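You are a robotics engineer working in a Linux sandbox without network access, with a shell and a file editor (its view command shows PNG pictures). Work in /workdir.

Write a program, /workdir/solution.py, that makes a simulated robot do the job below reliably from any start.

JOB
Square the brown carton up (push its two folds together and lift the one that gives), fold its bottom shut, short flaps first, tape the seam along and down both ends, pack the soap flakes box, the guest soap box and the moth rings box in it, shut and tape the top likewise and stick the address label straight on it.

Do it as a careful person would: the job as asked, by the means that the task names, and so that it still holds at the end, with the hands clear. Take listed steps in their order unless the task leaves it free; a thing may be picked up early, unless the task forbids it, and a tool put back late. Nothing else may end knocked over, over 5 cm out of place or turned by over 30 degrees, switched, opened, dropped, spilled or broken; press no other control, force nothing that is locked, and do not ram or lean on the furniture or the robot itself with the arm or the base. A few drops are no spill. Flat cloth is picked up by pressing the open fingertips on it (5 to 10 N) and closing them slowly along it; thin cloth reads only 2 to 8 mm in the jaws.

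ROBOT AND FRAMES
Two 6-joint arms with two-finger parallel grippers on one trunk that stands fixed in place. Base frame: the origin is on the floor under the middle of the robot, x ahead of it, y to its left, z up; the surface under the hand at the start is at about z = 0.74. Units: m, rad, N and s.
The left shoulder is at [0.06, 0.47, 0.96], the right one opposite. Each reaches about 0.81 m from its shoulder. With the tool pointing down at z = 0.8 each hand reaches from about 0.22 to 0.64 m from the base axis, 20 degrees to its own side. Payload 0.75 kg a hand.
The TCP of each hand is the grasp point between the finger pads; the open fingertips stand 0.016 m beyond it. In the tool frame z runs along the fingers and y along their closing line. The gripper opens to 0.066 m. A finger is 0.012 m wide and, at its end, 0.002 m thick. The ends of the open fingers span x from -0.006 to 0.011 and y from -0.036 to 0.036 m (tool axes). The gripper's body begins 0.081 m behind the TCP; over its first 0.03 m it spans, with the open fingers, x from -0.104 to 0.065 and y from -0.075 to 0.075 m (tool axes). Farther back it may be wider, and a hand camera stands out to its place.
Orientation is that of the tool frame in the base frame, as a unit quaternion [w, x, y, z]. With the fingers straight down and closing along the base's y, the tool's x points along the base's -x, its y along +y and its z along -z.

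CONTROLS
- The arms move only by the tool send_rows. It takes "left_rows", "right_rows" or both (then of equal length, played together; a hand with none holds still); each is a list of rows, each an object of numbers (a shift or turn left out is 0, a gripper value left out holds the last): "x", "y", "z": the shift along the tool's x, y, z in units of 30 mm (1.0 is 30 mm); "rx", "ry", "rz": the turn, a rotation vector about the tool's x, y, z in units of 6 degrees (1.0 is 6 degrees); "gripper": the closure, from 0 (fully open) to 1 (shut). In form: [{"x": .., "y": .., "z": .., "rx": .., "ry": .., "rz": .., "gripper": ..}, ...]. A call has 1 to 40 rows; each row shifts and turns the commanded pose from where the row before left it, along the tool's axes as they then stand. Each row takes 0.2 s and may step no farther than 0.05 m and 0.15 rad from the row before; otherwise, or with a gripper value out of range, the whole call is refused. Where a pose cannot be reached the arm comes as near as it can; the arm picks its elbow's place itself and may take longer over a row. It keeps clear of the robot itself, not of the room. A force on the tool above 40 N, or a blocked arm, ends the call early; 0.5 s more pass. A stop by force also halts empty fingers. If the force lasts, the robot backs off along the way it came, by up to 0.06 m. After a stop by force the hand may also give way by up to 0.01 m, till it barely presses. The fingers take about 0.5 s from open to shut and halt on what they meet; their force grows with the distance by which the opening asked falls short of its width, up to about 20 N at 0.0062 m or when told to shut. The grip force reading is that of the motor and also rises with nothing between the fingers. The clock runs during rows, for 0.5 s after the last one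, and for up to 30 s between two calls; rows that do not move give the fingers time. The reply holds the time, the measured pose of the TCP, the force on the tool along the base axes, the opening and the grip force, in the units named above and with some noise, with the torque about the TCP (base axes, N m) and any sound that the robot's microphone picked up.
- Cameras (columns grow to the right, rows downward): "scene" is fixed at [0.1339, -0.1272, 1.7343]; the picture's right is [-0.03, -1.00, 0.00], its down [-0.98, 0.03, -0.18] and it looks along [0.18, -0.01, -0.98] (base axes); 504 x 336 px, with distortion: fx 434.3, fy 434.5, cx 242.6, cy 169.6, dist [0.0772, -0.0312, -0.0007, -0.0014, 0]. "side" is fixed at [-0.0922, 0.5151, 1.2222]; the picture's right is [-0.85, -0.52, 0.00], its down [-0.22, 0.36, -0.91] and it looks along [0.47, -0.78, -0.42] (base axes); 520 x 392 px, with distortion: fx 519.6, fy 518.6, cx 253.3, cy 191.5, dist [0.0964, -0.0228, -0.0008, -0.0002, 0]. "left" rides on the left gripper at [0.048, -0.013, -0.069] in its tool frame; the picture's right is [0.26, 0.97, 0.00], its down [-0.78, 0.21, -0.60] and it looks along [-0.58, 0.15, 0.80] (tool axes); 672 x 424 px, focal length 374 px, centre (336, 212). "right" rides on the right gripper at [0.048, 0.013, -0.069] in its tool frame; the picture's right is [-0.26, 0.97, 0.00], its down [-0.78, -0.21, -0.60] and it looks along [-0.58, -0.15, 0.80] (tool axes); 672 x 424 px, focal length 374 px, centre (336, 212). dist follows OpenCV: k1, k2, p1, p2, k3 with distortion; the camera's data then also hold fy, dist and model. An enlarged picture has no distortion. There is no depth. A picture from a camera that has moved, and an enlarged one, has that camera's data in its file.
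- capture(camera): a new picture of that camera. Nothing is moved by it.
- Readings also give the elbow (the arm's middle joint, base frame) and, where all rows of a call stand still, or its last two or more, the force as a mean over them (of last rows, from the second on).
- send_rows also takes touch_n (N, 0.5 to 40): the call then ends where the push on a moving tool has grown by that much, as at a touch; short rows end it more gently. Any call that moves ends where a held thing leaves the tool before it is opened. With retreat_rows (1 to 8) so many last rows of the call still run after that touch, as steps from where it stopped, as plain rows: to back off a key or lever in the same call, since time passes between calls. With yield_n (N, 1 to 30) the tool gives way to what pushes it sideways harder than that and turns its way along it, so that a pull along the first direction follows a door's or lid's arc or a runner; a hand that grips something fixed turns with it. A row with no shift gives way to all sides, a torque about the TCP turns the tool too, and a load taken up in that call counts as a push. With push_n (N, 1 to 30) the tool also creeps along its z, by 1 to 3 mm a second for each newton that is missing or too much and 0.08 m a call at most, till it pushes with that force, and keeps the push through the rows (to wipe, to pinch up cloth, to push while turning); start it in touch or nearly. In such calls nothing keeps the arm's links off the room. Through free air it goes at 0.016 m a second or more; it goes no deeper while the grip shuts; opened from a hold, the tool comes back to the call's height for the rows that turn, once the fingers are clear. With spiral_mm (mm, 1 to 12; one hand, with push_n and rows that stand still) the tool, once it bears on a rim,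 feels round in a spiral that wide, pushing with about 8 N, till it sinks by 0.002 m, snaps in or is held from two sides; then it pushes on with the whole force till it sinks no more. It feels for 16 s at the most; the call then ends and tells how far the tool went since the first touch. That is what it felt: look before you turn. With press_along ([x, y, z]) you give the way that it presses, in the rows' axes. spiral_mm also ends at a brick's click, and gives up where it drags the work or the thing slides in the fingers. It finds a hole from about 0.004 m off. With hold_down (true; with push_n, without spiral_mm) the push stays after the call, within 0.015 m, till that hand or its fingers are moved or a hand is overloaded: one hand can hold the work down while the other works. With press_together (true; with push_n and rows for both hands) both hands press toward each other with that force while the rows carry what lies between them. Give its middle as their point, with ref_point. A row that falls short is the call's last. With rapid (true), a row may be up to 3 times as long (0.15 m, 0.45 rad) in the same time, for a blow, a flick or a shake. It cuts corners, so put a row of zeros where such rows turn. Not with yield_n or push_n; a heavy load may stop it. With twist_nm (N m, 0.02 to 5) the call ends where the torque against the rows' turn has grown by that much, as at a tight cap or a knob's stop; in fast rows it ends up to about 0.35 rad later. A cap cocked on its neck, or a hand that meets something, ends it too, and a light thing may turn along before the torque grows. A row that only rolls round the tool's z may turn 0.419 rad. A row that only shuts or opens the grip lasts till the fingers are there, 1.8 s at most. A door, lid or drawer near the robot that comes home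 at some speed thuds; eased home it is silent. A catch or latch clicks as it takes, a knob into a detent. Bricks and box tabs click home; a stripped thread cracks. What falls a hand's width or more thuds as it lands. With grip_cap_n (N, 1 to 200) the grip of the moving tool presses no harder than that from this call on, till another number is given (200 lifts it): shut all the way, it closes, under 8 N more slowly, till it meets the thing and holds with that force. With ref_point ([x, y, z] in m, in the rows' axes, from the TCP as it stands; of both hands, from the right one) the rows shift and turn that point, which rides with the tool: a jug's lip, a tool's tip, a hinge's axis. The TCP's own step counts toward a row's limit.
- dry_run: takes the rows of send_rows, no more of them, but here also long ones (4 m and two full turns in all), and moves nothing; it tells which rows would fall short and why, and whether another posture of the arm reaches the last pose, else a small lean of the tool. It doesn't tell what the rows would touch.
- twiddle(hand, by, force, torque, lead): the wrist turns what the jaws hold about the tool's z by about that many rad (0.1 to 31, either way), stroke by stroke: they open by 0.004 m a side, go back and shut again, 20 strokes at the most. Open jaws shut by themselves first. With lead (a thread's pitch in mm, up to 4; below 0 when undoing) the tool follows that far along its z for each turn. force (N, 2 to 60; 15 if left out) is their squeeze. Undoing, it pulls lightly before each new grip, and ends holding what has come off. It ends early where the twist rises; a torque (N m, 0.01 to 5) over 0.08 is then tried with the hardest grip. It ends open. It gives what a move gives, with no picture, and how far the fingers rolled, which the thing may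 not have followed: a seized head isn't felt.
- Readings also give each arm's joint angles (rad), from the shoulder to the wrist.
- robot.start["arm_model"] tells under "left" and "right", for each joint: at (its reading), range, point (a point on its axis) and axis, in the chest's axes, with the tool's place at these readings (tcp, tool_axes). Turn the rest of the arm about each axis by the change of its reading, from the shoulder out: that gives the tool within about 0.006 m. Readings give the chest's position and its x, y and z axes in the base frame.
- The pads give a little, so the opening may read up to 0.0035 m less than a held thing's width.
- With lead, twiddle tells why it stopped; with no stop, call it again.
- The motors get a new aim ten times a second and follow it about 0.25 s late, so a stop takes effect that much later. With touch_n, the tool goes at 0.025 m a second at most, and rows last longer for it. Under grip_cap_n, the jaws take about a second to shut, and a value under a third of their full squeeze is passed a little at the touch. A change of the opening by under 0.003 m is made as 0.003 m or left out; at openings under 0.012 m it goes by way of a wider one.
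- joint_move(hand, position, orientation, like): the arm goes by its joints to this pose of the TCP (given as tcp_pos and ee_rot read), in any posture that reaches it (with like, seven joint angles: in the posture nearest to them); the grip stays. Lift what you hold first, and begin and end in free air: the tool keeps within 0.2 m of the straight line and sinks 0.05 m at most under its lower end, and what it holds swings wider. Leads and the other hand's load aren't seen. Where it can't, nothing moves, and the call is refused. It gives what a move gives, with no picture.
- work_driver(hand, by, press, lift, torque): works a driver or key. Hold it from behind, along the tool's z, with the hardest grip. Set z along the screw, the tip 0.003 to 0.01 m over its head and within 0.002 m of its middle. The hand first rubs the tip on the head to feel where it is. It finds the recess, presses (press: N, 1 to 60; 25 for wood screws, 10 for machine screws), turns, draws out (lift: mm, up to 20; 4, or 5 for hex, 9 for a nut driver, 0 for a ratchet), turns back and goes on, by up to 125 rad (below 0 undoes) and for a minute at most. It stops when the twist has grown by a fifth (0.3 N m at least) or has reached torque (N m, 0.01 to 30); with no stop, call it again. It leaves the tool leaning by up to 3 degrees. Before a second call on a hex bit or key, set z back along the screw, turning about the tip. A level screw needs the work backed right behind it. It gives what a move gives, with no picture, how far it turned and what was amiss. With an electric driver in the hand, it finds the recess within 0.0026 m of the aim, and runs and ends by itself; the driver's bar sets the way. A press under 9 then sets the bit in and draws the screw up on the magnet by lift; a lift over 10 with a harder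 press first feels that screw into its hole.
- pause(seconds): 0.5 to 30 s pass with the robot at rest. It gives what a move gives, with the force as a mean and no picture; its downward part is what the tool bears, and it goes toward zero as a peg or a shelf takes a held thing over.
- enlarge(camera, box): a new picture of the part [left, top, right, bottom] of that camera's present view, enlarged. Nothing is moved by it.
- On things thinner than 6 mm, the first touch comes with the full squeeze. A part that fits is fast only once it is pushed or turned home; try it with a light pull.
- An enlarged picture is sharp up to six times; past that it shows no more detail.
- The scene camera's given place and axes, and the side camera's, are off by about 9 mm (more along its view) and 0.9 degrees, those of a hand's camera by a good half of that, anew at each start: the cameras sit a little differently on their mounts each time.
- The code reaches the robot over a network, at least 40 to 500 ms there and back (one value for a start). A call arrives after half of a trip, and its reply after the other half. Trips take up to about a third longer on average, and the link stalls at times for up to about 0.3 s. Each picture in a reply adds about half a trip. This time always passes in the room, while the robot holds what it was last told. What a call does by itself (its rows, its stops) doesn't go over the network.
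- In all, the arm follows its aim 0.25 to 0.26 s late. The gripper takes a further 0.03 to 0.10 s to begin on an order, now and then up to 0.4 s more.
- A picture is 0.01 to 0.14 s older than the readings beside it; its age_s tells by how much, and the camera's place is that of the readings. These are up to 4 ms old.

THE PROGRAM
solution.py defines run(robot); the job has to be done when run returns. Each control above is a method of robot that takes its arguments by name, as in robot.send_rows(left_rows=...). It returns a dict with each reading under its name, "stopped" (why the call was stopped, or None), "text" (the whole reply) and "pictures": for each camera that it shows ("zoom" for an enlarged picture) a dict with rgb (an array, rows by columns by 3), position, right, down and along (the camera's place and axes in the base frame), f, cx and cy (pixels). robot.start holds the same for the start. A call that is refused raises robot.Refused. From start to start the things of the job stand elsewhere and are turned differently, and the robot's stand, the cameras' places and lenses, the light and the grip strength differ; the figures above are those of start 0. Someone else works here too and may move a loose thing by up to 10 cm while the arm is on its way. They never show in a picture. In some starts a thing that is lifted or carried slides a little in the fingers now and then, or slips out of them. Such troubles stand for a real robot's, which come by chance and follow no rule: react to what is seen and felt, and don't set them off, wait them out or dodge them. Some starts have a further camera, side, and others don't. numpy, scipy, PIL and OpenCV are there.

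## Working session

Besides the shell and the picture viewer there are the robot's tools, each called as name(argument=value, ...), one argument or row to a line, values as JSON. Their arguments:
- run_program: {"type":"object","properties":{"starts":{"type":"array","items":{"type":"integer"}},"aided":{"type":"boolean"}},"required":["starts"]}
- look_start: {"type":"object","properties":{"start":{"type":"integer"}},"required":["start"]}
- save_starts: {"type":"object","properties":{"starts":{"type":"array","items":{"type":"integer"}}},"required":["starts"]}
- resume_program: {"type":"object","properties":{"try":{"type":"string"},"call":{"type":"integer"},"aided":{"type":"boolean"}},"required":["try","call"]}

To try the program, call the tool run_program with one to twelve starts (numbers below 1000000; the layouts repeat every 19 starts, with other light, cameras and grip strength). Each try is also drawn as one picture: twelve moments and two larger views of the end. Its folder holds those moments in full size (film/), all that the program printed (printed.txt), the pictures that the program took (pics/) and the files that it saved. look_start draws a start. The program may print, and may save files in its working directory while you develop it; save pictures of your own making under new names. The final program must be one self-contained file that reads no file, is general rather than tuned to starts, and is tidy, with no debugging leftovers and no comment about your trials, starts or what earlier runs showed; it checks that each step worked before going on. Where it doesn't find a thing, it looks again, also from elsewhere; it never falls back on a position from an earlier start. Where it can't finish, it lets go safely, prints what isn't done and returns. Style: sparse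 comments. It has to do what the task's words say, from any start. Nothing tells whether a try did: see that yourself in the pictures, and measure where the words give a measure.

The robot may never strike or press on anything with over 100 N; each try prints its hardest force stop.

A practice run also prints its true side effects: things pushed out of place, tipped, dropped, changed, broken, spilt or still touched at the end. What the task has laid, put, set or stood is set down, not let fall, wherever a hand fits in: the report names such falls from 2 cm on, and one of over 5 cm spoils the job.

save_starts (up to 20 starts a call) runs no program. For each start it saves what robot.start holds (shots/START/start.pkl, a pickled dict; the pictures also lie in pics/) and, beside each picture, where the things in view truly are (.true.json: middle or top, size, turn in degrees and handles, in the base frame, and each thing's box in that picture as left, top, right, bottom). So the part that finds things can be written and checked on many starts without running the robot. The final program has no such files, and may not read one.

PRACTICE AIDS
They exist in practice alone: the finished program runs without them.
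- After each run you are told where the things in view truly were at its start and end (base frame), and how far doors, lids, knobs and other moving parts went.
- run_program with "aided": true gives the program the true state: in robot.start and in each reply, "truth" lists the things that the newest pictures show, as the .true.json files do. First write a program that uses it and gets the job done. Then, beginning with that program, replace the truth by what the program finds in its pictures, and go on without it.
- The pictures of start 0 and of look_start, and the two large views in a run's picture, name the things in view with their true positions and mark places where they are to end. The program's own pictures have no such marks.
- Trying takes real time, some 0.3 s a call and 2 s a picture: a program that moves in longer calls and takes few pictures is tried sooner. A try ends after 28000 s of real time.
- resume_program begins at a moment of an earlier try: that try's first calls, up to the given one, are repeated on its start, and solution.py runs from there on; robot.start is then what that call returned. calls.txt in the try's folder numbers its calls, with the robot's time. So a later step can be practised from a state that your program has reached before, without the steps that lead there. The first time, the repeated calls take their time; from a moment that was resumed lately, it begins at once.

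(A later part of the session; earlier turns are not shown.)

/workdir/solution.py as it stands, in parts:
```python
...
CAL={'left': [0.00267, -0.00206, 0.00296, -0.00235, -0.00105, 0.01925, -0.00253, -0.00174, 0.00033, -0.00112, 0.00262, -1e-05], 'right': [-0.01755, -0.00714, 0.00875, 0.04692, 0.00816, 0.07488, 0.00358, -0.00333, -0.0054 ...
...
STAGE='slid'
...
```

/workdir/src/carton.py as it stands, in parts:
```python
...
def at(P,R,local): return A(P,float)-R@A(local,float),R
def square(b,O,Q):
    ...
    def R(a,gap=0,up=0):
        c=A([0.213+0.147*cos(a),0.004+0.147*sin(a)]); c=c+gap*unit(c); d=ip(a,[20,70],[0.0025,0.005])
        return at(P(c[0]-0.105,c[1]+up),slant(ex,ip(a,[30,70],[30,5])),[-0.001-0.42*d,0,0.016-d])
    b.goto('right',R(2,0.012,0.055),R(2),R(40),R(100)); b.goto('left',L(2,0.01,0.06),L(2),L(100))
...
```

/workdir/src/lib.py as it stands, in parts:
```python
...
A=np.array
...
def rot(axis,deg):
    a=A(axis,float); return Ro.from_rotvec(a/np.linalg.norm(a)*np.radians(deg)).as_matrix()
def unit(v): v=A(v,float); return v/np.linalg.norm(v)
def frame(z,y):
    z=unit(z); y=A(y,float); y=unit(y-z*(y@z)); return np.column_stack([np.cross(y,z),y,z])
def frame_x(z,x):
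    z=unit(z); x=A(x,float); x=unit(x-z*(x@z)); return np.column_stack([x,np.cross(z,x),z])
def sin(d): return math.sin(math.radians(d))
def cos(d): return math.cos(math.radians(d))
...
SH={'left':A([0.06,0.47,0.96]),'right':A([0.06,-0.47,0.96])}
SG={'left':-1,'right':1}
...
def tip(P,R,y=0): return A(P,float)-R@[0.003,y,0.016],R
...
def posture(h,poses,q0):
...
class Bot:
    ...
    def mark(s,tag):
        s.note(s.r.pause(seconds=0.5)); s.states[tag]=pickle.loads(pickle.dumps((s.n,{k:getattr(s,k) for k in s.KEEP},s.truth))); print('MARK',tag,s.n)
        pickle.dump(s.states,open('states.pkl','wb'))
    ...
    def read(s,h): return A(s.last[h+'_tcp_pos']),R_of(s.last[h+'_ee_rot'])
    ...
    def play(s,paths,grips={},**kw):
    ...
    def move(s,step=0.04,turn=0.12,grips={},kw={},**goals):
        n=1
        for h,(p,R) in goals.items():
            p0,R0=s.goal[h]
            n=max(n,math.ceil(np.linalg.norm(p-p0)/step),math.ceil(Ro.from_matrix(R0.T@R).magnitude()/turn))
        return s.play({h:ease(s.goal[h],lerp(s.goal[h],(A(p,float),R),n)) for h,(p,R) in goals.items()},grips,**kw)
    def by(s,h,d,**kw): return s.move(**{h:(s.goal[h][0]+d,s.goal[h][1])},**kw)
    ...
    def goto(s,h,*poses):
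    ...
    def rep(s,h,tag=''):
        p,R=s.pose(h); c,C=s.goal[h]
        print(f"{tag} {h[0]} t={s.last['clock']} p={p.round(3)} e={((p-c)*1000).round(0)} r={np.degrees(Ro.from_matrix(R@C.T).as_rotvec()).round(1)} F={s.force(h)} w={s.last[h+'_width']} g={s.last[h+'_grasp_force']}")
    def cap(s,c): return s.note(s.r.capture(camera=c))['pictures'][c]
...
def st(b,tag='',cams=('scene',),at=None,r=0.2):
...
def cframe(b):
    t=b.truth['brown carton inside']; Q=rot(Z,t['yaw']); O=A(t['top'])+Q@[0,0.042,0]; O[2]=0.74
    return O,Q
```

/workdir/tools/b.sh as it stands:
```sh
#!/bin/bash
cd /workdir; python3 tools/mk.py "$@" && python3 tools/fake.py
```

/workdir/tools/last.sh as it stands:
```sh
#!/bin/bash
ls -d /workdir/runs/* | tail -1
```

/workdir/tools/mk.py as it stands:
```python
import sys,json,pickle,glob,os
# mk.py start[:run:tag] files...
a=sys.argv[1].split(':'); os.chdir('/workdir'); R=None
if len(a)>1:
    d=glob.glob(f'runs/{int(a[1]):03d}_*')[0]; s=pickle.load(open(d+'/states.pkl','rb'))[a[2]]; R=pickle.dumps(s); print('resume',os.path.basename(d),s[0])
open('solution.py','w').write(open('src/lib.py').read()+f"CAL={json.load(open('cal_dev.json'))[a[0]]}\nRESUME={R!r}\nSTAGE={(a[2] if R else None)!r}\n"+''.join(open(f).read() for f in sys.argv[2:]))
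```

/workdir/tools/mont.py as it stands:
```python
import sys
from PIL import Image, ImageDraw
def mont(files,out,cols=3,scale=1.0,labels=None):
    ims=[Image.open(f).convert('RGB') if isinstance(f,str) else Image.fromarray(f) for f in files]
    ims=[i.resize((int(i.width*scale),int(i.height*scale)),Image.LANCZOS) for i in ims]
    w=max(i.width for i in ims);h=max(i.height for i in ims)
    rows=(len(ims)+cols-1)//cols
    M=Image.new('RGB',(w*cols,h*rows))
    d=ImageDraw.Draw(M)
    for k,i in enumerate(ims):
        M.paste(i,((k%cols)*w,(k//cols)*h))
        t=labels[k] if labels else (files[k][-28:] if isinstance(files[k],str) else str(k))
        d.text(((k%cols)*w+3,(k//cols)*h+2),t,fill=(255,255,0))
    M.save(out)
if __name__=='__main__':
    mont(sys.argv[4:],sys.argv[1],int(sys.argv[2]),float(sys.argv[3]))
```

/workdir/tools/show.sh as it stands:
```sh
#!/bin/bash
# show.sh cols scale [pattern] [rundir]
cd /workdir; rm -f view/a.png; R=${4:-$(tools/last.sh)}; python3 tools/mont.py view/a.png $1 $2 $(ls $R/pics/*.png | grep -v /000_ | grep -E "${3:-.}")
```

```bash
cd /workdir
python3 - <<'EOF'
s=open('src/carton.py').read()
s=s.replace("ip(a,[30,70],[30,5])","ip(a,[30,90],[30,-10])")
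open('src/carton.py','w').write(s)
EOF
cat > src/e5.py <<'EOF'
def run(robot):
    b=Bot(robot,CAL)
    b.cap('scene'); O,Q=cframe(b); ex,ey=Q[:,0],Q[:,1]
    look_=lambda t,c=('side',): st(b,t,c,O+Q@[0.0,-0.03,0.07],0.2)
    if STAGE=='slid':
        L,R=square(b,O,Q)
        As=np.linspace(32,90,15)[1:]
        b.play({'left':[L(a) for a in As],'right':[R(a,-0.005,-np.interp(a,[50,90],[0,0.008])) for a in As]}); b.rep('left'); b.rep('right'); look_('90')
        b.move(left=L(90,0.03,0.02),step=0.008); b.rep('right'); look_('alone'); b.mark('held')
    O,Q=cframe(b)
    def F(a,off=0,r=0.06):
        psi=np.interp(a,[0,100],[0,34]); z=Q@[cos(psi),sin(psi),-0.12]
        return tip(O+Q@[-0.1035+r*sin(a)-(0.003+off)*cos(a),-0.05-r*cos(a)-(0.003+off)*sin(a),0.1],frame_x(z,-Z))
    b.move(left=F(0,0.04),grips={'left':1}); b.move(left=F(0),step=0.01); look_('at')
    a0=0
    for a1 in(45,85,100):
        b.play({'left':[F(a) for a in np.linspace(a0,a1,2+(a1-a0)//8)[1:]]}); a0=a1; b.rep('left'); look_(f'f{a1}')
    b.mark('folded')
    b.play({'left':[F(a) for a in np.linspace(100,0,12)[1:]]}); look_('back')
    b.by('right',0.03*Z,step=0.005); look_('free')
EOF
tools/b.sh 6:29:slid src/carton.py src/e5.py
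```

```text
resume 029_start6 42
FAKE FAIL [(250, "b.move(left=F(0,0.04),grips={'left':1}); b.move(left=F(0),step=0.01); look_('at')"), (149, 'return s.play({h:ease(s.goal[h],lerp(s.goal[h],(A(p,float),R),n)) for h,(p,R) in goals.ite')] RuntimeError('unreachable left [0.2599 0.161  0.8398] [ 0.4953  0.6108  2.4847  2.024   1.3902 -3.0996]')
left table 7 @244: b.play({'left':[L(a) for a in As],'right':[R(a,-0.005,-np.interp(a,[50,90],[0,0.008])) for a in As]}
```

```bash
cd /workdir && sed -i "s/b.move(left=F(0,0.04),grips={'left':1}); /b.move(left=L(60,0.08,0.1),grips={'left':1}); b.goto('left',F(0,0.08),F(0),F(50),F(100)); /; s/^    O,Q=cframe(b)$/    pass/" src/e5.py && tools/b.sh 6:29:slid src/carton.py src/e5.py
```

```text
resume 029_start6 42
fake ok
left table 7 @244: b.play({'left':[L(a) for a in As],'right':[R(a,-0.005,-np.interp(a,[50,90],[0,0.008])) for a in As]}
left keepout 4 @250: b.move(left=L(60,0.08,0.1),grips={'left':1}); b.goto('left',F(0,0.08),F(0),F(50),F(100)); b.move(lef
left keepout -7 @253: b.play({'left':[F(a) for a in np.linspace(a0,a1,2+(a1-a0)//8)[1:]]}); a0=a1; b.rep('left'); look_(f'
left keepout -2 @255: b.play({'left':[F(a) for a in np.linspace(100,0,12)[1:]]}); look_('back')
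left keepout 9 @256: b.by('right',0.03*Z,step=0.005); look_('free')
```

```bash
cd /workdir && sed -i "s/\[0,34\]/[0,30]/; s/-0.12\]/-0.2]/" src/e5.py && tools/b.sh 6:29:slid src/carton.py src/e5.py
```

```text
resume 029_start6 42
fake ok
left table 7 @244: b.play({'left':[L(a) for a in As],'right':[R(a,-0.005,-np.interp(a,[50,90],[0,0.008])) for a in As]}
left keepout 4 @250: b.move(left=L(60,0.08,0.1),grips={'left':1}); b.goto('left',F(0,0.08),F(0),F(50),F(100)); b.move(lef
left keepout -2 @253: b.play({'left':[F(a) for a in np.linspace(a0,a1,2+(a1-a0)//8)[1:]]}); a0=a1; b.rep('left'); look_(f'
left keepout 7 @255: b.play({'left':[F(a) for a in np.linspace(100,0,12)[1:]]}); look_('back')
left keepout 9 @256: b.by('right',0.03*Z,step=0.005); look_('free')
```

resume_program(
  try="029_start6",
  call=42,
  aided=true,
)

```text
start 6: the program ran to its end; ended at 122 s after 38 calls; force stops 0; side effects: none; picture: runs/042_start6/film.png
truly, at the start (base frame, m): brown carton middle [0.375, -0.055, 0.742], turned -94.0 degrees; soap flakes box middle [0.381, 0.119, 0.77], turned -148.0 degrees; brown carton inside top [0.333, -0.052, 0.818], turned -94.0 degrees; guest soap box middle [0.365, 0.24, 0.76], turned 172.0 degrees; moth rings box middle [0.243, 0.165, 0.771], turned -102.0 degrees; address label middle [0.513, 0.165, 0.815], turned -86.0 degrees; brown carton left wall middle [0.377, -0.025, 0.748], turned to 2.0 degrees (shut 90.0, open 0.0); brown carton left bottom flap middle [0.295, -0.02, 0.748], turned to 0.0 degrees (shut 90.0, open 0.0); brown carton front bottom flap middle [0.289, -0.05, 0.742], turned to 0.0 degrees (shut 90.0, open 0.0); brown carton back wall middle [0.366, -0.205, 0.751], turned to 178.0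 degrees (shut 90.0, open 0.0); brown carton left top flap middle [0.46, -0.031, 0.748], turned to 0.0 degrees (shut 90.0, open 0.0); brown carton back bottom flap middle [0.279, -0.199, 0.751], turned to 0.0 degrees (shut 90.0, open 0.0); brown carton front top flap middle [0.462, -0.061, 0.742], turned to 0.0 degrees (shut 90.0, open 0.0); brown carton right wall middle [0.364, -0.235, 0.744], turned to 2.0 degrees (shut 90.0, open 0.0); brown carton back top flap middle [0.452, -0.211, 0.751], turned to 0.0 degrees (shut 90.0, open 0.0); brown carton right bottom flap middle [0.281, -0.229, 0.744], turned to -0.0 degrees (shut 90.0, open 0.0)
truly, at the end (base frame, m): brown carton middle [0.363, 0.007, 0.743], turned -93.0 degrees; soap flakes box middle [0.301, 0.411, 0.77], turned -89.0 degrees; guest soap box middle [0.404, 0.472, 0.76], turned 90.0 degrees; moth rings box middle [0.302, 0.521, 0.771], turned -90.0 degrees; address label middle [0.513, 0.165, 0.815], turned -86.0 degrees; brown carton left bottom flap middle [0.297, 0.084, 0.818], turned to 46.4 degrees (shut 90.0, open 0.0); brown carton right wall middle [0.358, -0.106, 0.819], turned to 85.0 degrees (shut 90.0, open 0.0); brown carton back wall middle [0.364, -0.005, 0.896], turned to 95.0 degrees (shut 90.0, open 0.0); brown carton left wall middle [0.369, 0.108, 0.819], turned to 85.0 degrees (shut 90.0, open 0.0); brown carton right bottom flap middle [0.276, -0.102, 0.82], turned to -0.0 degrees (shut 90.0, open 0.0); brown carton back bottom flap middle [0.278, -0.001, 0.897], turned to 0.0 degrees (shut 90.0, open 0.0); brown carton right top flap middle [0.441, -0.11, 0.818], turned to -0.0 degrees (shut 90.0, open 0.0); brown carton back top flap middle [0.45, -0.01, 0.895], turned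 to 0.0 degrees (shut 90.0, open 0.0); brown carton front bottom flap middle [0.277, 0.012, 0.742], turned to -1.6 degrees (shut 90.0, open 0.0); brown carton left top flap middle [0.451, 0.104, 0.819], turned to 0.0 degrees (shut 90.0, open 0.0); brown carton front top flap middle [0.449, 0.003, 0.742], turned to 0.3 degrees (shut 90.0, open 0.0)
truly, parts that move: brown carton left wall turns from 90 (shut) to 0 (open) degrees: 2 at the start, 2 to 91.2 on the way, 85 at the end; brown carton left bottom flap turns from 90 (shut) to 0 (open) degrees: 0 at the start, 0 to 85.7 on the way, 46.4 at the end; brown carton front bottom flap turns from 90 (shut) to 0 (open) degrees: 0 at the start, -1.6 to 0.1 on the way, -1.6 at the end; brown carton back wall turns from 90 (shut) to 0 (open) degrees: 178 at the start, 88.8 to 178 on the way, 95 at the end; brown carton left top flap turns from 90 (shut) to 0 (open) degrees: 0 at the start, 0 to 0 on the way, 0 at the end; brown carton back bottom flap turns from 90 (shut) to 0 (open) degrees: 0 at the start, 0 to 0 on the way, 0 at the end; brown carton front top flap turns from 90 (shut) to 0 (open) degrees: 0 at the start, 0 to 0.3 on the way, 0.3 at the end; brown carton right wall turns from 90 (shut) to 0 (open) degrees: 2 at the start, 2 to 91.2 on the way, 85 at the end
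 l t=89.4 p=[0.365 0.12  0.758] e=[5. 5. 1.] r=[ 0.6 -0.4  0.4] F=[2.8 3.4 1.8] w=0.066 g=0.1
 r t=89.4 p=[ 0.355 -0.108  0.91 ] e=[ 3.  1. 18.] r=[ 1.6 -1.   0.4] F=[-5.6 -9.  14.8] w=0.066 g=0.0
90 | C [0.361, 0.0, 0.745] -91.0 2 | in [0.319, -0.001, 0.822] -91.0 | BB=0.0 BT=0.0 FT=0.1 LB=0.0 LT=0.0 RB=-0.0 RT=-0.0 RW=91.2
 r t=93.0 p=[ 0.355 -0.106  0.91 ] e=[ 3.  2. 19.] r=[ 1.5 -1.   0.4] F=[-3.9 -5.9 15.7] w=0.066 g=0.0
alone | C [0.361, 0.0, 0.742] -91.0 0 | in [0.319, 0.001, 0.818] -91.0 | BB=0.0 BT=0.0 FB=0.1 LB=0.0 LT=0.0 RB=-0.0 RT=-0.0 RW=89.4
MARK held 59
at | C [0.361, 0.001, 0.742] -91.0 0 | in [0.319, 0.002, 0.818] -91.0 | BB=0.0 BT=0.0 FB=0.1 LB=5.5 LT=0.0 RB=-0.0 RT=-0.0 RW=89.6
 l t=106.1 p=[0.262 0.079 0.847] e=[2. 1. 1.] r=[ 0.  -0.4  0. ] F=[-3.1  9.3  5.2] w=0.0 g=0.4
f45 | C [0.361, 0.001, 0.742] -91.0 0 | in [0.319, 0.002, 0.818] -91.0 | BB=0.0 BT=0.0 FB=0.1 LB=44.1 LT=0.0 RB=-0.0 RT=-0.0 RW=89.4
 l t=109.2 p=[0.29  0.056 0.847] e=[-3. -0.  1.] r=[ 0.1  0.  -0.5] F=[-4.7  7.1  2.7] w=0.0 g=0.0
f85 | C [0.361, 0.001, 0.742] -91.0 0 | in [0.319, 0.002, 0.819] -91.0 | BB=0.0 BT=0.0 FB=0.1 LB=76.0 LT=0.0 RB=-0.0 RT=-0.0 RW=89.4
 l t=111.6 p=[0.304 0.053 0.848] e=[-4. -2.  2.] r=[ 0.5 -0.  -1. ] F=[-4.8  4.8  2.9] w=0.0 g=0.1
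f100 | C [0.364, 0.0, 0.742] -93.0 0 | in [0.322, 0.002, 0.818] -93.0 | BB=0.0 BT=0.0 FB=0.1 LB=85.5 LT=0.0 RB=-0.0 RT=-0.0 RW=89.5
MARK folded 74
back | C [0.364, 0.0, 0.742] -93.0 0 | in [0.322, 0.002, 0.818] -93.0 | BB=0.0 BT=0.0 FB=0.1 LB=46.5 LT=0.0 RB=-0.0 RT=-0.0 RW=89.6
free | C [0.363, 0.007, 0.743] -93.0 1 | in [0.322, 0.01, 0.82] -93.0 | BB=0.0 BT=0.0 FB=-1.6 LB=46.4 LT=0.0 RB=-0.0 RT=-0.0 RW=85.0
```

```bash
cd /workdir
cat >> src/carton.py <<'EOF'
def turn(b,c0,c1,ex,deg,off,tilt,half,look_):
    """half: half sizes (horizontal, vertical) at the start; off: grip point; tilt(t): lean about the tips' line"""
    ey=np.cross(Z,ex); w0=Z if abs(deg)==90 else ey
    def pose(h,t,gap,up=0):
        M=rot(ex,deg*t); out=SG[h]*ex; w=M@w0; n=np.cross(ex,w); c=c0+(c1-c0)*t
        c[2]=0.74+half[0]*abs(sin(deg*t))+half[1]*abs(cos(deg*t))+up
        R=frame(-out*cos(tilt(t))-n*sin(tilt(t)),w*side[h]); k=-0.001 if R[:,0]@out>0 else 0.008
        return at(c+M@off+out*(0.105+gap),R,[0.0035+(k-0.0035)*min(1,abs(tilt(t))/5),0,0.016])
    T=np.linspace(0,1,1+abs(deg)//6); side={}
    for h in SH:
        best=[]
        for side[h] in(1,-1):
            P=[pose(h,t,0.02) for t in T]; m=posture(h,P,b.qg[h])[0]; best.append((m,side[h]))
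        print(h,best); side[h]=max(best)[1]
        b.goto(h,pose(h,0,0.03,0.08),*[pose(h,t,0,0.015) for t in T])
    b.move(**{h:pose(h,0,0.025) for h in SH},grips={h:0 for h in SH},step=0.025)
    b.move(**{h:pose(h,0,-0.006) for h in SH},step=0.005); b.rep('left'); b.rep('right'); look_('grip')
    b.move(**{h:pose(h,0,-0.006,0.02) for h in SH},step=0.008)
    b.play({h:[pose(h,t,-0.006,0.02) for t in T[1:len(T)//2]] for h in SH}); look_('half')
    b.play({h:[pose(h,t,-0.006,0.02) for t in T[len(T)//2:]] for h in SH}); b.rep('left'); b.rep('right'); look_('turned')
    b.move(**{h:pose(h,1,-0.006,0) for h in SH},step=0.004); look_('down')
    b.move(**{h:pose(h,1,0.025) for h in SH},step=0.008); look_('free')
EOF
cat > src/e5.py <<'EOF'
def run(robot):
    b=Bot(robot,CAL)
    b.cap('scene'); O,Q=cframe(b); ex,ey=Q[:,0],Q[:,1]
    look_=lambda t,c=('side',): st(b,t,c,O+Q@[0.0,-0.03,0.1],0.22)
    def F(a,off=0,r=0.06):
        psi=np.interp(a,[0,100],[0,30]); z=Q@[cos(psi),sin(psi),-0.2]
        return tip(O+Q@[-0.1035+r*sin(a)-(0.003+off)*cos(a),-0.05-r*cos(a)-(0.003+off)*sin(a),0.1],frame_x(z,-Z))
    b.play({'left':[F(a) for a in np.linspace(100,10,8)[1:]]}); b.by('left',-0.05*ex)
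    b.by('right',0.03*Z,step=0.005); b.by('right',0.05*Z+0.05*ex); look_('free'); b.mark('braced')
    O=A([0.363,0.002,0.74])
    turn(b,O,A([0.33,O[1],0]),ex,-90,0.025*Z,lambda t:-25*t,(0.125,0.075),look_); b.mark('over')
EOF
tools/b.sh 6:42:folded src/carton.py src/e5.py
```

```text
resume 042_start6 74
fake ok
left keepout 10 @266: b.play({'left':[F(a) for a in np.linspace(100,10,8)[1:]]}); b.by('left',-0.05*ex)
left table -25 @251: b.goto(h,pose(h,0,0.03,0.08),*[pose(h,t,0,0.015) for t in T])
left table -15 @256: b.play({h:[pose(h,t,-0.006,0.02) for t in T[len(T)//2:]] for h in SH}); b.rep('left'); b.rep('right'
right table -13 @256: b.play({h:[pose(h,t,-0.006,0.02) for t in T[len(T)//2:]] for h in SH}); b.rep('left'); b.rep('right'
left table -33 @257: b.move(**{h:pose(h,1,-0.006,0) for h in SH},step=0.004); look_('down')
right table -33 @257: b.move(**{h:pose(h,1,-0.006,0) for h in SH},step=0.004); look_('down')
left table -29 @258: b.move(**{h:pose(h,1,0.025) for h in SH},step=0.008); look_('free')
right table -30 @258: b.move(**{h:pose(h,1,0.025) for h in SH},step=0.008); look_('free')
```

```bash
cd /workdir && sed -i "s/lambda t:-25\*t/lambda t:25*t/; s/b.by('left',-0.05\*ex)$/b.by('left',-0.05*ex); b.by('left',0.16*Z)/" src/e5.py && sed -i "s/b.goto(h,pose(h,0,0.03,0.08),/b.goto(h,pose(h,0,0.05,0.15),/" src/carton.py && tools/b.sh 6:42:folded src/carton.py src/e5.py
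```

```text
resume 042_start6 74
fake ok
left keepout 10 @266: b.play({'left':[F(a) for a in np.linspace(100,10,8)[1:]]}); b.by('left',-0.05*ex); b.by('left',0.16*
```

resume_program(
  try="042_start6",
  call=74,
  aided=true,
)

```text
start 6: the program ran to its end; ended at 156 s after 30 calls; force stops 0; side effects: none; picture: runs/043_start6/film.png
truly, at the start (base frame, m): brown carton middle [0.375, -0.055, 0.742], turned -94.0 degrees; soap flakes box middle [0.381, 0.119, 0.77], turned -148.0 degrees; brown carton inside top [0.333, -0.052, 0.818], turned -94.0 degrees; guest soap box middle [0.365, 0.24, 0.76], turned 172.0 degrees; moth rings box middle [0.243, 0.165, 0.771], turned -102.0 degrees; address label middle [0.513, 0.165, 0.815], turned -86.0 degrees; brown carton left wall middle [0.377, -0.025, 0.748], turned to 2.0 degrees (shut 90.0, open 0.0); brown carton left bottom flap middle [0.295, -0.02, 0.748], turned to 0.0 degrees (shut 90.0, open 0.0); brown carton front bottom flap middle [0.289, -0.05, 0.742], turned to 0.0 degrees (shut 90.0, open 0.0); brown carton back wall middle [0.366, -0.205, 0.751], turned to 178.0 degrees (shut 90.0, open 0.0); brown carton left top flap middle [0.46, -0.031, 0.748], turned to 0.0 degrees (shut 90.0, open 0.0); brown carton back bottom flap middle [0.279, -0.199, 0.751], turned to 0.0 degrees (shut 90.0, open 0.0); brown carton front top flap middle [0.462, -0.061, 0.742], turned to 0.0 degrees (shut 90.0, open 0.0); brown carton right wall middle [0.364, -0.235, 0.744], turned to 2.0 degrees (shut 90.0, open 0.0); brown carton back top flap middle [0.452, -0.211, 0.751], turned to 0.0 degrees (shut 90.0, open 0.0); brown carton right bottom flap middle [0.281, -0.229, 0.744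], turned to -0.0 degrees (shut 90.0, open 0.0)
truly, at the end (base frame, m): brown carton middle [0.293, -0.002, 0.864], turned -75.0 degrees; soap flakes box middle [0.301, 0.411, 0.77], turned -89.0 degrees; brown carton inside top [0.367, 0.018, 0.906], turned -75.0 degrees; guest soap box middle [0.404, 0.472, 0.76], turned 90.0 degrees; moth rings box middle [0.302, 0.521, 0.771], turned -90.0 degrees; address label middle [0.513, 0.165, 0.815], turned -86.0 degrees; brown carton left wall middle [0.343, 0.102, 0.864], turned to 75.2 degrees (shut 90.0, open 0.0); brown carton right wall middle [0.397, -0.104, 0.864], turned to 75.2 degrees (shut 90.0, open 0.0); brown carton left top flap middle [0.343, 0.101, 0.782], turned to 1.2 degrees (shut 90.0, open 0.0); brown carton right bottom flap middle [0.396, -0.104, 0.946], turned to 0.0 degrees (shut 90.0, open 0.0); brown carton left bottom flap middle [0.343, 0.076, 0.936], turned to 44.0 degrees (shut 90.0, open 0.0); brown carton right top flap middle [0.396, -0.104, 0.782], turned to -0.0 degrees (shut 90.0, open 0.0); brown carton back wall middle [0.446, -0.001, 0.864], turned to 104.8 degrees (shut 90.0, open 0.0); brown carton front bottom flap middle [0.285, -0.004, 0.95], turned to -11.5 degrees (shut 90.0, open 0.0); brown carton front top flap middle [0.293, -0.002, 0.778], turned to 0.7 degrees (shut 90.0, open 0.0); brown carton back bottom flap middle [0.446, -0.001, 0.95], turned to -0.1 degrees (shut 90.0, open 0.0)
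truly, parts that move: brown carton left wall turns from 90 (shut) to 0 (open) degrees: 2 at the start, 2 to 91.2 on the way, 75.2 at the end; brown carton left bottom flap turns from 90 (shut) to 0 (open) degrees: 0 at the start, 0 to 85.8 on the way, 44 at the end; brown carton front bottom flap turns from 90 (shut) to 0 (open) degrees: 0 at the start, -16.9 to 0.1 on the way, -11.5 at the end; brown carton back wall turns from 90 (shut) to 0 (open) degrees: 178 at the start, 88.8 to 178 on the way, 104.8 at the end; brown carton left top flap turns from 90 (shut) to 0 (open) degrees: 0 at the start, 0 to 1.5 on the way, 1.2 at the end; brown carton back bottom flap turns from 90 (shut) to 0 (open) degrees: 0 at the start, -0.1 to 0 on the way, -0.1 at the end; brown carton front top flap turns from 90 (shut) to 0 (open) degrees: 0 at the start, 0 to 1 on the way, 0.7 at the end; brown carton right wall turns from 90 (shut) to 0 (open) degrees: 2 at the start, 2 to 91.2 on the way, 75.2 at the end
free | C [0.363, 0.008, 0.743] -93.0 1 | in [0.322, 0.009, 0.82] -93.0 | BB=0.0 BT=0.0 FB=-1.6 LB=46.7 LT=0.0 RB=-0.0 RT=-0.0 RW=85.1
MARK braced 84
left [(np.float64(0.35444459220020486), 1), (np.float64(0.42079614819373634), -1)]
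right [(np.float64(0.4490401851027477), 1), (np.float64(0.35492332848376407), -1)]
 l t=138.4 p=[0.378 0.126 0.843] e=[5. 9. 3.] r=[ 0.1 -0.4  0.6] F=[-13.2  26.2   7.3] w=0.0658 g=0.6
 r t=138.4 p=[ 0.369 -0.122  0.842] e=[ 8. -9.  2.] r=[-0.  -0.1 -1.1] F=[ -9.6 -27.7   6.7] w=0.066 g=0.0
grip | C [0.369, 0.002, 0.742] -91.0 0 | in [0.327, 0.003, 0.819] -91.0 | BB=0.0 BT=0.0 FT=0.4 LB=46.7 LT=1.5 RB=-0.0 RT=-0.0 RW=89.8
half | C [0.306, 0.005, 0.84] -92.0 44 | in [0.329, 0.006, 0.924] -92.0 | BB=0.0 BT=0.0 FT=0.5 LB=46.7 LT=1.2 RB=-0.0 RT=-0.0 RW=87.6
 l t=147.0 p=[0.365 0.121 0.884] e=[ 4.  3. -0.] r=[ 0.4 -0.4  0.7] F=[-5.   7.8  1.9] w=0.0655 g=0.1
 r t=147.0 p=[ 0.353 -0.12   0.884] e=[ 4. -4. -0.] r=[-0.6 -0.1 -0.9] F=[-6.1 -7.9  2.4] w=0.066 g=0.0
turned | C [0.293, 0.001, 0.864] -74.0 90 | in [0.367, 0.022, 0.906] -74.0 | BB=-0.1 FB=-16.2 FT=1.0 LB=46.2 LT=1.2 RB=0.0 RT=-0.0 RW=71.7
down | C [0.293, 0.001, 0.864] -72.0 90 | in [0.366, 0.024, 0.906] -72.0 | BB=-0.1 FB=-16.9 FT=0.7 LB=45.4 LT=1.2 RB=0.0 RT=-0.0 RW=70.4
free | C [0.293, -0.002, 0.864] -75.0 90 | in [0.367, 0.018, 0.906] -75.0 | BB=-0.1 FB=-11.5 FT=0.7 LB=44.0 LT=1.2 RB=0.0 RT=-0.0 RW=75.2
MARK over 104
```

```bash
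cd /workdir && tools/show.sh 3 0.8 zoom
```

```text
(no output)
```

View /workdir/view/a.png

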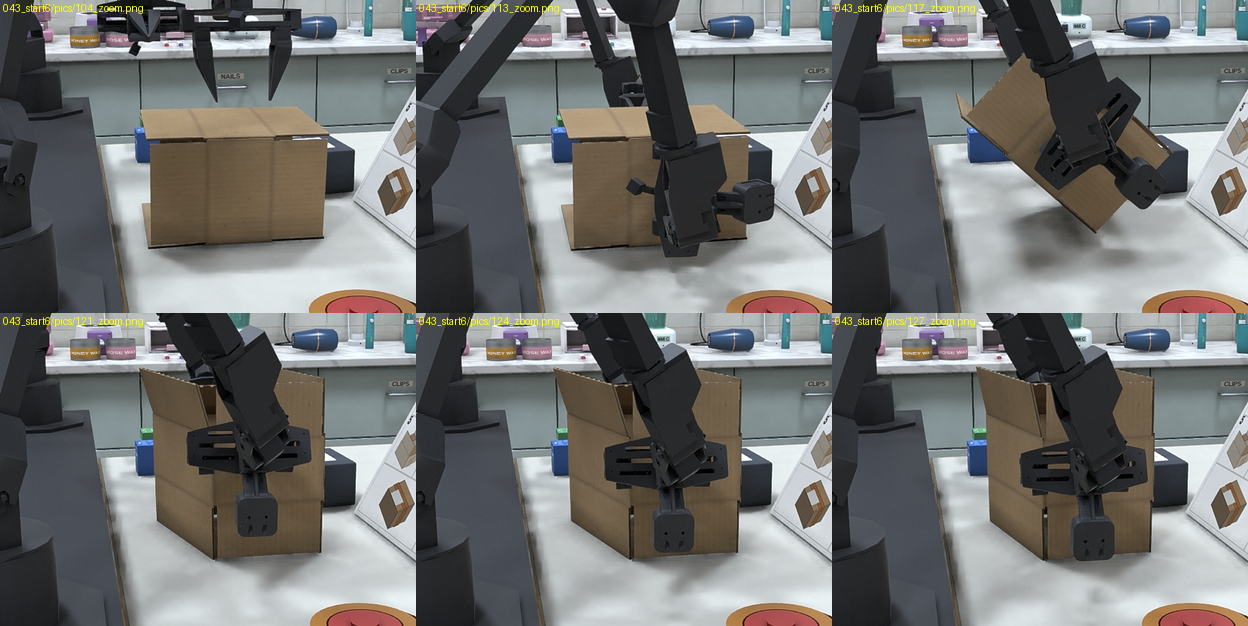

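```bash
cd /workdir
sed -i 's/out\*(0.105+gap)/out*(0.108+gap)/; s/-0\.006/-0.007/g' src/carton.py
cat >> src/carton.py <<'EOF'
def stand_frame(b):
    T=b.truth; w={n:A(T['brown carton '+n+' wall']['centre']) for n in('left','right','back')}
    c=(w['left']+w['right'])/2; ex=w['right']-w['left']; ex[2]=0; ex=unit(ex if ex[1]<0 else -ex)
    return c+0.048*Z,np.column_stack([ex,np.cross(Z,ex),Z])
def close(b,O,Q,look_):
    ex,ey=Q[:,0],Q[:,1]
    def short(s,a,r,off,y): return O+Q@[s*(0.1065-r*sin(a)+(0.0017+off)*cos(a)),y,-0.0035+r*cos(a)+(0.0017+off)*sin(a)]
    def long_(s,a,r,off,x): return O+Q@[x,s*(0.0765-r*sin(a)+(0.0017+off)*cos(a)),r*cos(a)+(0.0017+off)*sin(a)]
    RA=frame(-Z,-ex); RB=frame_x(-Z*cos(50)-ex*sin(50),Z); RC=frame_x(-Z*cos(40)+ex*sin(40),Z)
    La=lambda a,off=0,dx=0: at(short(-1,a,0.053,off,0.03)+dx*ex,RA,[0.0035,0.033,0.016])
    Rb=lambda a,off=0: tip(short(1,a,0.05,off+0.0035,0),RB)
    up=lambda g,d: (g[0]+d*Z,g[1])
    b.goto('left',up(La(0,0.02),0.06),La(0),La(90)); b.goto('right',up(Rb(0,0.03),0.06),Rb(0),Rb(90))
    b.move(left=La(0,0.015),right=Rb(0,0.015),grips={'left':0,'right':1})
    for As in(np.linspace(0,50,7),np.linspace(56,96,7)):
        b.play({'left':[La(min(a,92)) for a in As],'right':[Rb(a) for a in As]}); look_(f's{As[-1]}')
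    b.rep('left'); b.rep('right')
    b.move(left=La(92,0,0.0205),step=0.005); look_('span')
    b.move(right=Rb(90,0.02),step=0.01); b.rep('left'); look_('spanned')
    Rl=lambda a,off=0: tip(long_(-1,a,0.055,off+0.003,0.075),RB)
    b.move(right=up(Rb(90),0.095)); b.move(right=up(Rl(-15,0.015),0.04)); b.move(right=Rl(-15,0.01),step=0.02)
    for As in(np.linspace(-8,45,7),np.linspace(52,90,6)):
        b.play({'right':[Rl(a) for a in As]}); look_(f'l{As[-1]}')
    b.move(right=Rl(90,-0.004),step=0.004); b.rep('right')
    b.by('left',0.1*Z,step=0.02); look_('out')
    sy=np.sign(RC[:,1]@ey); Lc=lambda a,off=0: at(long_(1,a,0.043,off+0.003*sin(a),-0.05),RC,[0.0035,sy*0.033,0.016])
    b.goto('left',up(Lc(-10,0.012),0.06),Lc(0),Lc(90)); b.move(left=Lc(-10,0.01),step=0.02)
    b.play({'left':[Lc(a) for a in np.linspace(-5,90,14)]}); b.move(left=Lc(90,-0.005),step=0.004); b.rep('left'); look_('both')
    b.by('right',0.05*Z+0.05*ex,step=0.015); look_('closed')
EOF
cat > src/e5.py <<'EOF'
def run(robot):
    b=Bot(robot,CAL)
    O=A([0.363,0.004,0.74]); Q=rot(Z,-92); ex=Q[:,0]
    look_=lambda t,c=('side',): st(b,t,c,A([0.33,0,0.87]),0.17)
    if STAGE=='braced':
        turn(b,O,A([0.335,O[1],0]),ex,-90,0.022*Z,lambda t:0,(0.124,0.078),lambda t: t in('turned','free') and look_(t))
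        b.move(**{h:(b.goal[h][0]+0.12*Z+0.02*SG[h]*ex,b.goal[h][1]) for h in SH}); b.mark('over')
    b.cap('scene'); O,Q=stand_frame(b) if 'fake' not in str(type(robot)).lower() else (A([0.335,0,0.912]),Q); print(O,Q[:,0])
    close(b,O,Q,look_); b.mark('closed')
EOF
tools/b.sh 6:43:braced src/carton.py src/e5.py
```

```text
resume 043_start6 84
FAKE FAIL [(296, "close(b,O,Q,look_); b.mark('closed')"), (283, "b.by('left',0.1*Z,step=0.02); look_('out')")] RuntimeError('unreachable left [ 0.3685 -0.0012  0.9843] None')
hands 11 @276: b.move(left=La(92,0,0.0205),step=0.005); look_('span')
hands 4 @277: b.move(right=Rb(90,0.02),step=0.01); b.rep('left'); look_('spanned')
hands 3 @279: b.move(right=up(Rb(90),0.095)); b.move(right=up(Rl(-15,0.015),0.04)); b.move(right=Rl(-15,0.01),step
```

```bash
cd /workdir && cat tools/lay.py && python3 tools/lay.py
```

```text
import json,glob,numpy as np,cv2,pickle
tiles=[]
for s in range(19):
    T={}
    for f in glob.glob(f'shots/{s}/**/*.true.json',recursive=True):
        d=json.load(open(f)); d=d if isinstance(d,list) else d.get('things',d)
        for t in d: T[t['name']]=t
    im=np.full((200,330,3),255,np.uint8)
    px=lambda p:(int(150-p[1]*220),int(200-(p[0]-0.05)*220*1.2/1.2))
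    def rect(c,yaw,x0,x1,y0,y1,col):
        a=np.radians(yaw);Q=np.array([[np.cos(a),-np.sin(a)],[np.sin(a),np.cos(a)]])
        cv2.polylines(im,[np.array([px(np.array(c[:2])+Q@v) for v in((x0,y0),(x1,y0),(x1,y1),(x0,y1))])],True,col,1)
    o=[]
    for n,t in T.items():
        if n=='brown carton': rect(t['centre'],t['yaw'],-.105,.255,-.125,.125,(0,80,160))
        elif n.startswith('brown'): continue
        else: rect(t['centre'],t['yaw'],-t['size'][0]/2,t['size'][0]/2,-t['size'][1]/2,t['size'][1]/2,(0,0,255) if 'gun' in n else (0,0,0))
        if n in('brown carton','red tape gun','label feeder','carton leaflet','address label'): o.append(f"{n.split()[-1]} {t['centre'][0]:.2f},{t['centre'][1]:.2f},{t['yaw']:.0f}")
    cv2.line(im,px((.175,.7)),px((.175,-.8)),(150,150,150)); cv2.line(im,px((.1,0)),px((.8,0)),(220,220,220))
    cv2.putText(im,str(s),(5,15),0,0.5,(0,0,0)); tiles.append(im); print(s,' | '.join(sorted(o)))
tiles.append(tiles[0]*0+255)
cv2.imwrite('view/a.png',np.vstack([np.hstack(tiles[i:i+4]) for i in range(0,20,4)]))
0 carton 0.34,-0.19,-103 | feeder 0.49,0.07,-112 | label 0.47,0.08,-112 | leaflet 0.61,-0.26,-97
1 carton 0.42,-0.17,-107 | label 0.60,0.12,-106
2 feeder 0.57,0.15,-90 | label 0.54,0.15,-90
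3 feeder 0.50,0.23,-116 | label 0.47,0.24,-116
4 feeder 0.56,0.13,-102 | label 0.53,0.13,-102
5 carton 0.29,-0.08,-76 | feeder 0.51,0.17,-85 | label 0.49,0.17,-85 | leaflet 0.58,-0.13,-89
6 carton 0.38,-0.06,-94 | label 0.51,0.17,-86
7 carton 0.42,-0.25,-97 | feeder 0.56,0.02,-71 | label 0.54,0.01,-71
8 carton 0.39,-0.20,-90 | feeder 0.52,0.06,-90 | label 0.49,0.06,-90
9 carton 0.35,-0.13,-93 | label 0.49,0.11,-75 | leaflet 0.59,-0.22,-85
10 carton 0.42,-0.12,-118 | label 0.52,0.18,-98 | leaflet 0.69,-0.18,-93
11 carton 0.47,0.02,-83 | feeder 0.63,0.22,-94 | label 0.61,0.23,-94 | leaflet 0.75,-0.11,-101
12 carton 0.48,-0.18,-82 | feeder 0.58,0.16,-76 | label 0.55,0.15,-76
13 carton 0.40,-0.29,-105 | feeder 0.57,0.03,-94 | gun 0.40,-0.65,-21 | label 0.55,0.03,-94
14 carton 0.40,-0.06,-70 | label 0.55,0.15,-93
15 carton 0.43,-0.08,-91 | label 0.55,0.18,-94
16 feeder 0.55,0.06,-90 | label 0.52,0.06,-90
17 feeder 0.50,0.16,-75 | label 0.47,0.15,-75
18 carton 0.48,-0.07,-92 | label 0.56,0.18,-95
```

```bash
cd /workdir && python3 - <<'EOF'
s=open('src/carton.py').read()
s=s.replace("short(-1,a,0.053,off,0.03)","short(-1,a,0.053,off,-0.028)").replace("short(1,a,0.05,off+0.0035,0)","short(1,a,0.046,off+0.0035,0.03)").replace("cos(50)-ex*sin(50)","cos(55)-ex*sin(55)")
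s=s.replace("long_(-1,a,0.055","long_(1,a,0.055").replace("b.by('left',0.1*Z,step=0.02)","b.by('left',0.02*Z,step=0.01); b.by('left',-0.1*ex+0.02*Z); b.by('left',-0.04*ex+0.06*Z)")
s=s.replace("sy=np.sign(RC[:,1]@ey); Lc=lambda a,off=0: at(long_(1,","sy=-np.sign(RC[:,1]@ey); Lc=lambda a,off=0: at(long_(-1,")
s=s.replace("b.move(right=up(Rb(90),0.095));","b.move(right=(Rb(90)[0]+0.095*Z+0.04*ex,RB));")
open('src/carton.py','w').write(s)
EOF
tools/b.sh 6:43:braced src/carton.py src/e5.py
```

```text
resume 043_start6 84
fake ok
hands 13 @277: b.move(right=Rb(90,0.02),step=0.01); b.rep('left'); look_('spanned')
hands 16 @279: b.move(right=(Rb(90)[0]+0.095*Z+0.04*ex,RB)); b.move(right=up(Rl(-15,0.015),0.04)); b.move(right=Rl(
hands 23 @281: b.play({'right':[Rl(a) for a in As]}); look_(f'l{As[-1]}')
```

resume_program(
  try="043_start6",
  call=84,
  aided=true,
)

```text
start 6: the program ran to its end; ended at 207 s after 57 calls; force stops 0; side effects: parcel front bottom is still touched; picture: runs/044_start6/film.png
truly, at the start (base frame, m): brown carton middle [0.375, -0.055, 0.742], turned -94.0 degrees; soap flakes box middle [0.381, 0.119, 0.77], turned -148.0 degrees; brown carton inside top [0.333, -0.052, 0.818], turned -94.0 degrees; guest soap box middle [0.365, 0.24, 0.76], turned 172.0 degrees; moth rings box middle [0.243, 0.165, 0.771], turned -102.0 degrees; address label middle [0.513, 0.165, 0.815], turned -86.0 degrees; brown carton left wall middle [0.377, -0.025, 0.748], turned to 2.0 degrees (shut 90.0, open 0.0); brown carton left bottom flap middle [0.295, -0.02, 0.748], turned to 0.0 degrees (shut 90.0, open 0.0); brown carton front bottom flap middle [0.289, -0.05, 0.742], turned to 0.0 degrees (shut 90.0, open 0.0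); brown carton back wall middle [0.366, -0.205, 0.751], turned to 178.0 degrees (shut 90.0, open 0.0); brown carton left top flap middle [0.46, -0.031, 0.748], turned to 0.0 degrees (shut 90.0, open 0.0); brown carton back bottom flap middle [0.279, -0.199, 0.751], turned to 0.0 degrees (shut 90.0, open 0.0); brown carton front top flap middle [0.462, -0.061, 0.742], turned to 0.0 degrees (shut 90.0, open 0.0); brown carton right wall middle [0.364, -0.235, 0.744], turned to 2.0 degrees (shut 90.0, open 0.0); brown carton back top flap middle [0.452, -0.211, 0.751], turned to 0.0 degrees (shut 90.0, open 0.0); brown carton right bottom flap middle [0.281, -0.229, 0.744], turned to -0.0 degrees (shut 90.0, open 0.0)
truly, at the end (base frame, m): brown carton middle [0.305, 0.103, 0.864], turned -84.0 degrees; soap flakes box middle [0.301, 0.411, 0.77], turned -89.0 degrees; guest soap box middle [0.404, 0.472, 0.76], turned 90.0 degrees; moth rings box middle [0.302, 0.521, 0.771], turned -90.0 degrees; address label middle [0.513, 0.165, 0.815], turned -86.0 degrees; brown carton front bottom flap middle [0.304, 0.103, 0.95], turned to -2.3 degrees (shut 90.0, open 0.0); brown carton right bottom flap middle [0.393, -0.001, 0.946], turned to 1.4 degrees (shut 90.0, open 0.0); brown carton right wall middle [0.394, -0.002, 0.864], turned to 84.4 degrees (shut 90.0, open 0.0); brown carton left bottom flap middle [0.371, 0.183, 0.935], turned to 45.7 degrees (shut 90.0, open 0.0); brown carton back bottom flap middle [0.459, 0.106, 0.95], turned to 0.0 degrees (shut 90.0, open 0.0); brown carton back wall middle [0.459, 0.106, 0.864], turned to 95.6 degrees (shut 90.0, open 0.0); brown carton left wall middle [0.371, 0.211, 0.864], turned to 84.4 degrees (shut 90.0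, open 0.0); brown carton front top flap middle [0.304, 0.103, 0.778], turned to -1.6 degrees (shut 90.0, open 0.0); brown carton right top flap middle [0.393, -0.002, 0.781], turned to 0.0 degrees (shut 90.0, open 0.0); brown carton back top flap middle [0.457, 0.105, 0.778], turned to 2.8 degrees (shut 90.0, open 0.0); brown carton left top flap middle [0.371, 0.21, 0.782], turned to 0.8 degrees (shut 90.0, open 0.0)
truly, parts that move: brown carton left wall turns from 90 (shut) to 0 (open) degrees: 2 at the start, 2 to 89.8 on the way, 84.4 at the end; brown carton left bottom flap turns from 90 (shut) to 0 (open) degrees: 0 at the start, 0 to 85.8 on the way, 45.7 at the end; brown carton front bottom flap turns from 90 (shut) to 0 (open) degrees: 0 at the start, -4.2 to 0.1 on the way, -2.3 at the end; brown carton back wall turns from 90 (shut) to 0 (open) degrees: 178 at the start, 90.2 to 178 on the way, 95.6 at the end; brown carton left top flap turns from 90 (shut) to 0 (open) degrees: 0 at the start, 0 to 0.8 on the way, 0.8 at the end; brown carton back bottom flap turns from 90 (shut) to 0 (open) degrees: 0 at the start, 0 to 0 on the way, 0 at the end; brown carton front top flap turns from 90 (shut) to 0 (open) degrees: 0 at the start, -1.6 to 0.6 on the way, -1.6 at the end; brown carton right wall turns from 90 (shut) to 0 (open) degrees: 2 at the start, 2 to 89.8 on the way, 84.4 at the end
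96954115316337), -1)]
 l t=138.4 p=[0.376 0.128 0.843] e=[5. 7. 3.] r=[ 0.3 -0.2  0.4] F=[-11.1  21.2   7.5] w=0.0655 g=0.0
 r t=138.4 p=[ 0.369 -0.12   0.842] e=[ 7. -7.  2.] r=[ 0.1 -0.4 -0.8] F=[ -7.8 -22.1   9.3] w=0.066 g=0.0
 l t=144.4 p=[0.367 0.127 0.882] e=[6. 7. 1.] r=[ 0.2 -0.1  0.8] F=[ 1.8 11.9  2. ] w=0.0658 g=0.3
 r t=144.4 p=[ 0.361 -0.122  0.881] e=[ 8. -8.  1.] r=[-0.1 -0.4 -1.5] F=[ -0.1 -14.8   2. ] w=0.066 g=0.1
turned | C [0.265, 0.007, 0.889] -91.0 91 | in [0.343, 0.007, 0.93] -91.0 | BB=0.0 BT=0.0 FT=0.3 LB=46.6 LT=0.8 RB=-0.0 RT=-0.0 RW=87.6
free | C [0.262, 0.012, 0.864] -90.0 90 | in [0.338, 0.012, 0.906] -90.0 | BB=0.0 BT=0.0 FT=0.3 LB=46.6 LT=0.8 RB=-0.0 RT=-0.0 RW=84.2
MARK over 100
[0.338  0.0045 0.912 ] [ 0. -1.  0.]
s50.0 | C [0.282, 0.018, 0.864] -74.0 90 | in [0.356, 0.039, 0.906] -74.0 | BB=0.0 FB=-4.2 FT=0.3 LB=57.4 LT=0.8 RB=7.1 RT=-0.0 RW=84.6
s96.0 | C [0.264, 0.027, 0.864] -67.0 90 | in [0.335, 0.057, 0.906] -67.0 | BB=0.0 BT=0.1 FB=-3.3 FT=0.6 LB=50.2 RB=1.5 RT=-0.0 RW=84.2
 l t=167.3 p=[0.314 0.026 0.925] e=[0. 1. 1.] r=[-0.1 -0.6  0.1] F=[ 0.4 -0.3  2. ] w=0.0655 g=0.1
 r t=167.3 p=[ 0.368 -0.071  0.915] e=[ 0.  0. -0.] r=[-0.1 -0.4  0. ] F=[ 1.3 -0.2  2.7] w=0.0 g=24.2
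span | C [0.258, 0.026, 0.864] -68.0 90 | in [0.329, 0.055, 0.906] -68.0 | BB=0.0 BT=0.1 FB=-3.4 FT=0.6 LB=50.2 RB=1.5 RT=-0.0 RW=84.1
 l t=172.5 p=[0.314 0.005 0.927] e=[1. 0. 2.] r=[ 0.3 -0.4  0.1] F=[-4.7  8.6 -0.7] w=0.0655 g=0.1
spanned | C [0.258, 0.026, 0.864] -68.0 90 | in [0.328, 0.055, 0.906] -68.0 | BB=0.0 BT=0.1 FB=-3.5 FT=0.6 LB=50.1 RB=1.5 RT=-0.0 RW=84.1
l45.0 | C [0.257, 0.026, 0.864] -68.0 90 | in [0.328, 0.055, 0.906] -68.0 | BB=0.0 BT=0.1 FB=-3.5 FT=0.6 LB=50.0 RB=1.5 RT=-0.0 RW=84.0
l90.0 | C [0.257, 0.026, 0.864] -68.0 90 | in [0.328, 0.055, 0.906] -68.0 | BB=0.0 BT=0.1 FB=-3.5 FT=0.6 LB=49.9 RB=1.5 RT=-0.0 RW=84.0
 r t=186.5 p=[ 0.359 -0.086  0.919] e=[-0. -0. -0.] r=[-0.3 -0.4 -0. ] F=[-0.3 -0.9  1.3] w=0.0 g=24.1
out | C [0.246, 0.091, 0.864] -76.0 90 | in [0.32, 0.11, 0.906] -76.0 | BB=0.0 BT=0.2 FB=-3.6 LB=45.8 LT=0.8 RB=1.4 RT=0.0 RW=83.2
 l t=200.8 p=[0.339 0.065 0.944] e=[ 2. -2. 23.] r=[-2.3 -0.2  1. ] F=[-3.5  7.9 22.5] w=0.066 g=1.0
both | C [0.305, 0.103, 0.864] -84.0 90 | in [0.382, 0.112, 0.906] -84.0 | BB=0.0 BT=2.8 FB=-2.2 FT=-1.6 LB=45.7 RB=1.4 RT=0.0 RW=84.4
closed | C [0.305, 0.103, 0.864] -84.0 90 | in [0.382, 0.112, 0.906] -84.0 | BB=0.0 BT=2.8 FB=-2.3 FT=-1.6 LB=45.7 RB=1.4 RT=0.0 RW=84.4
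MARK closed 141
```

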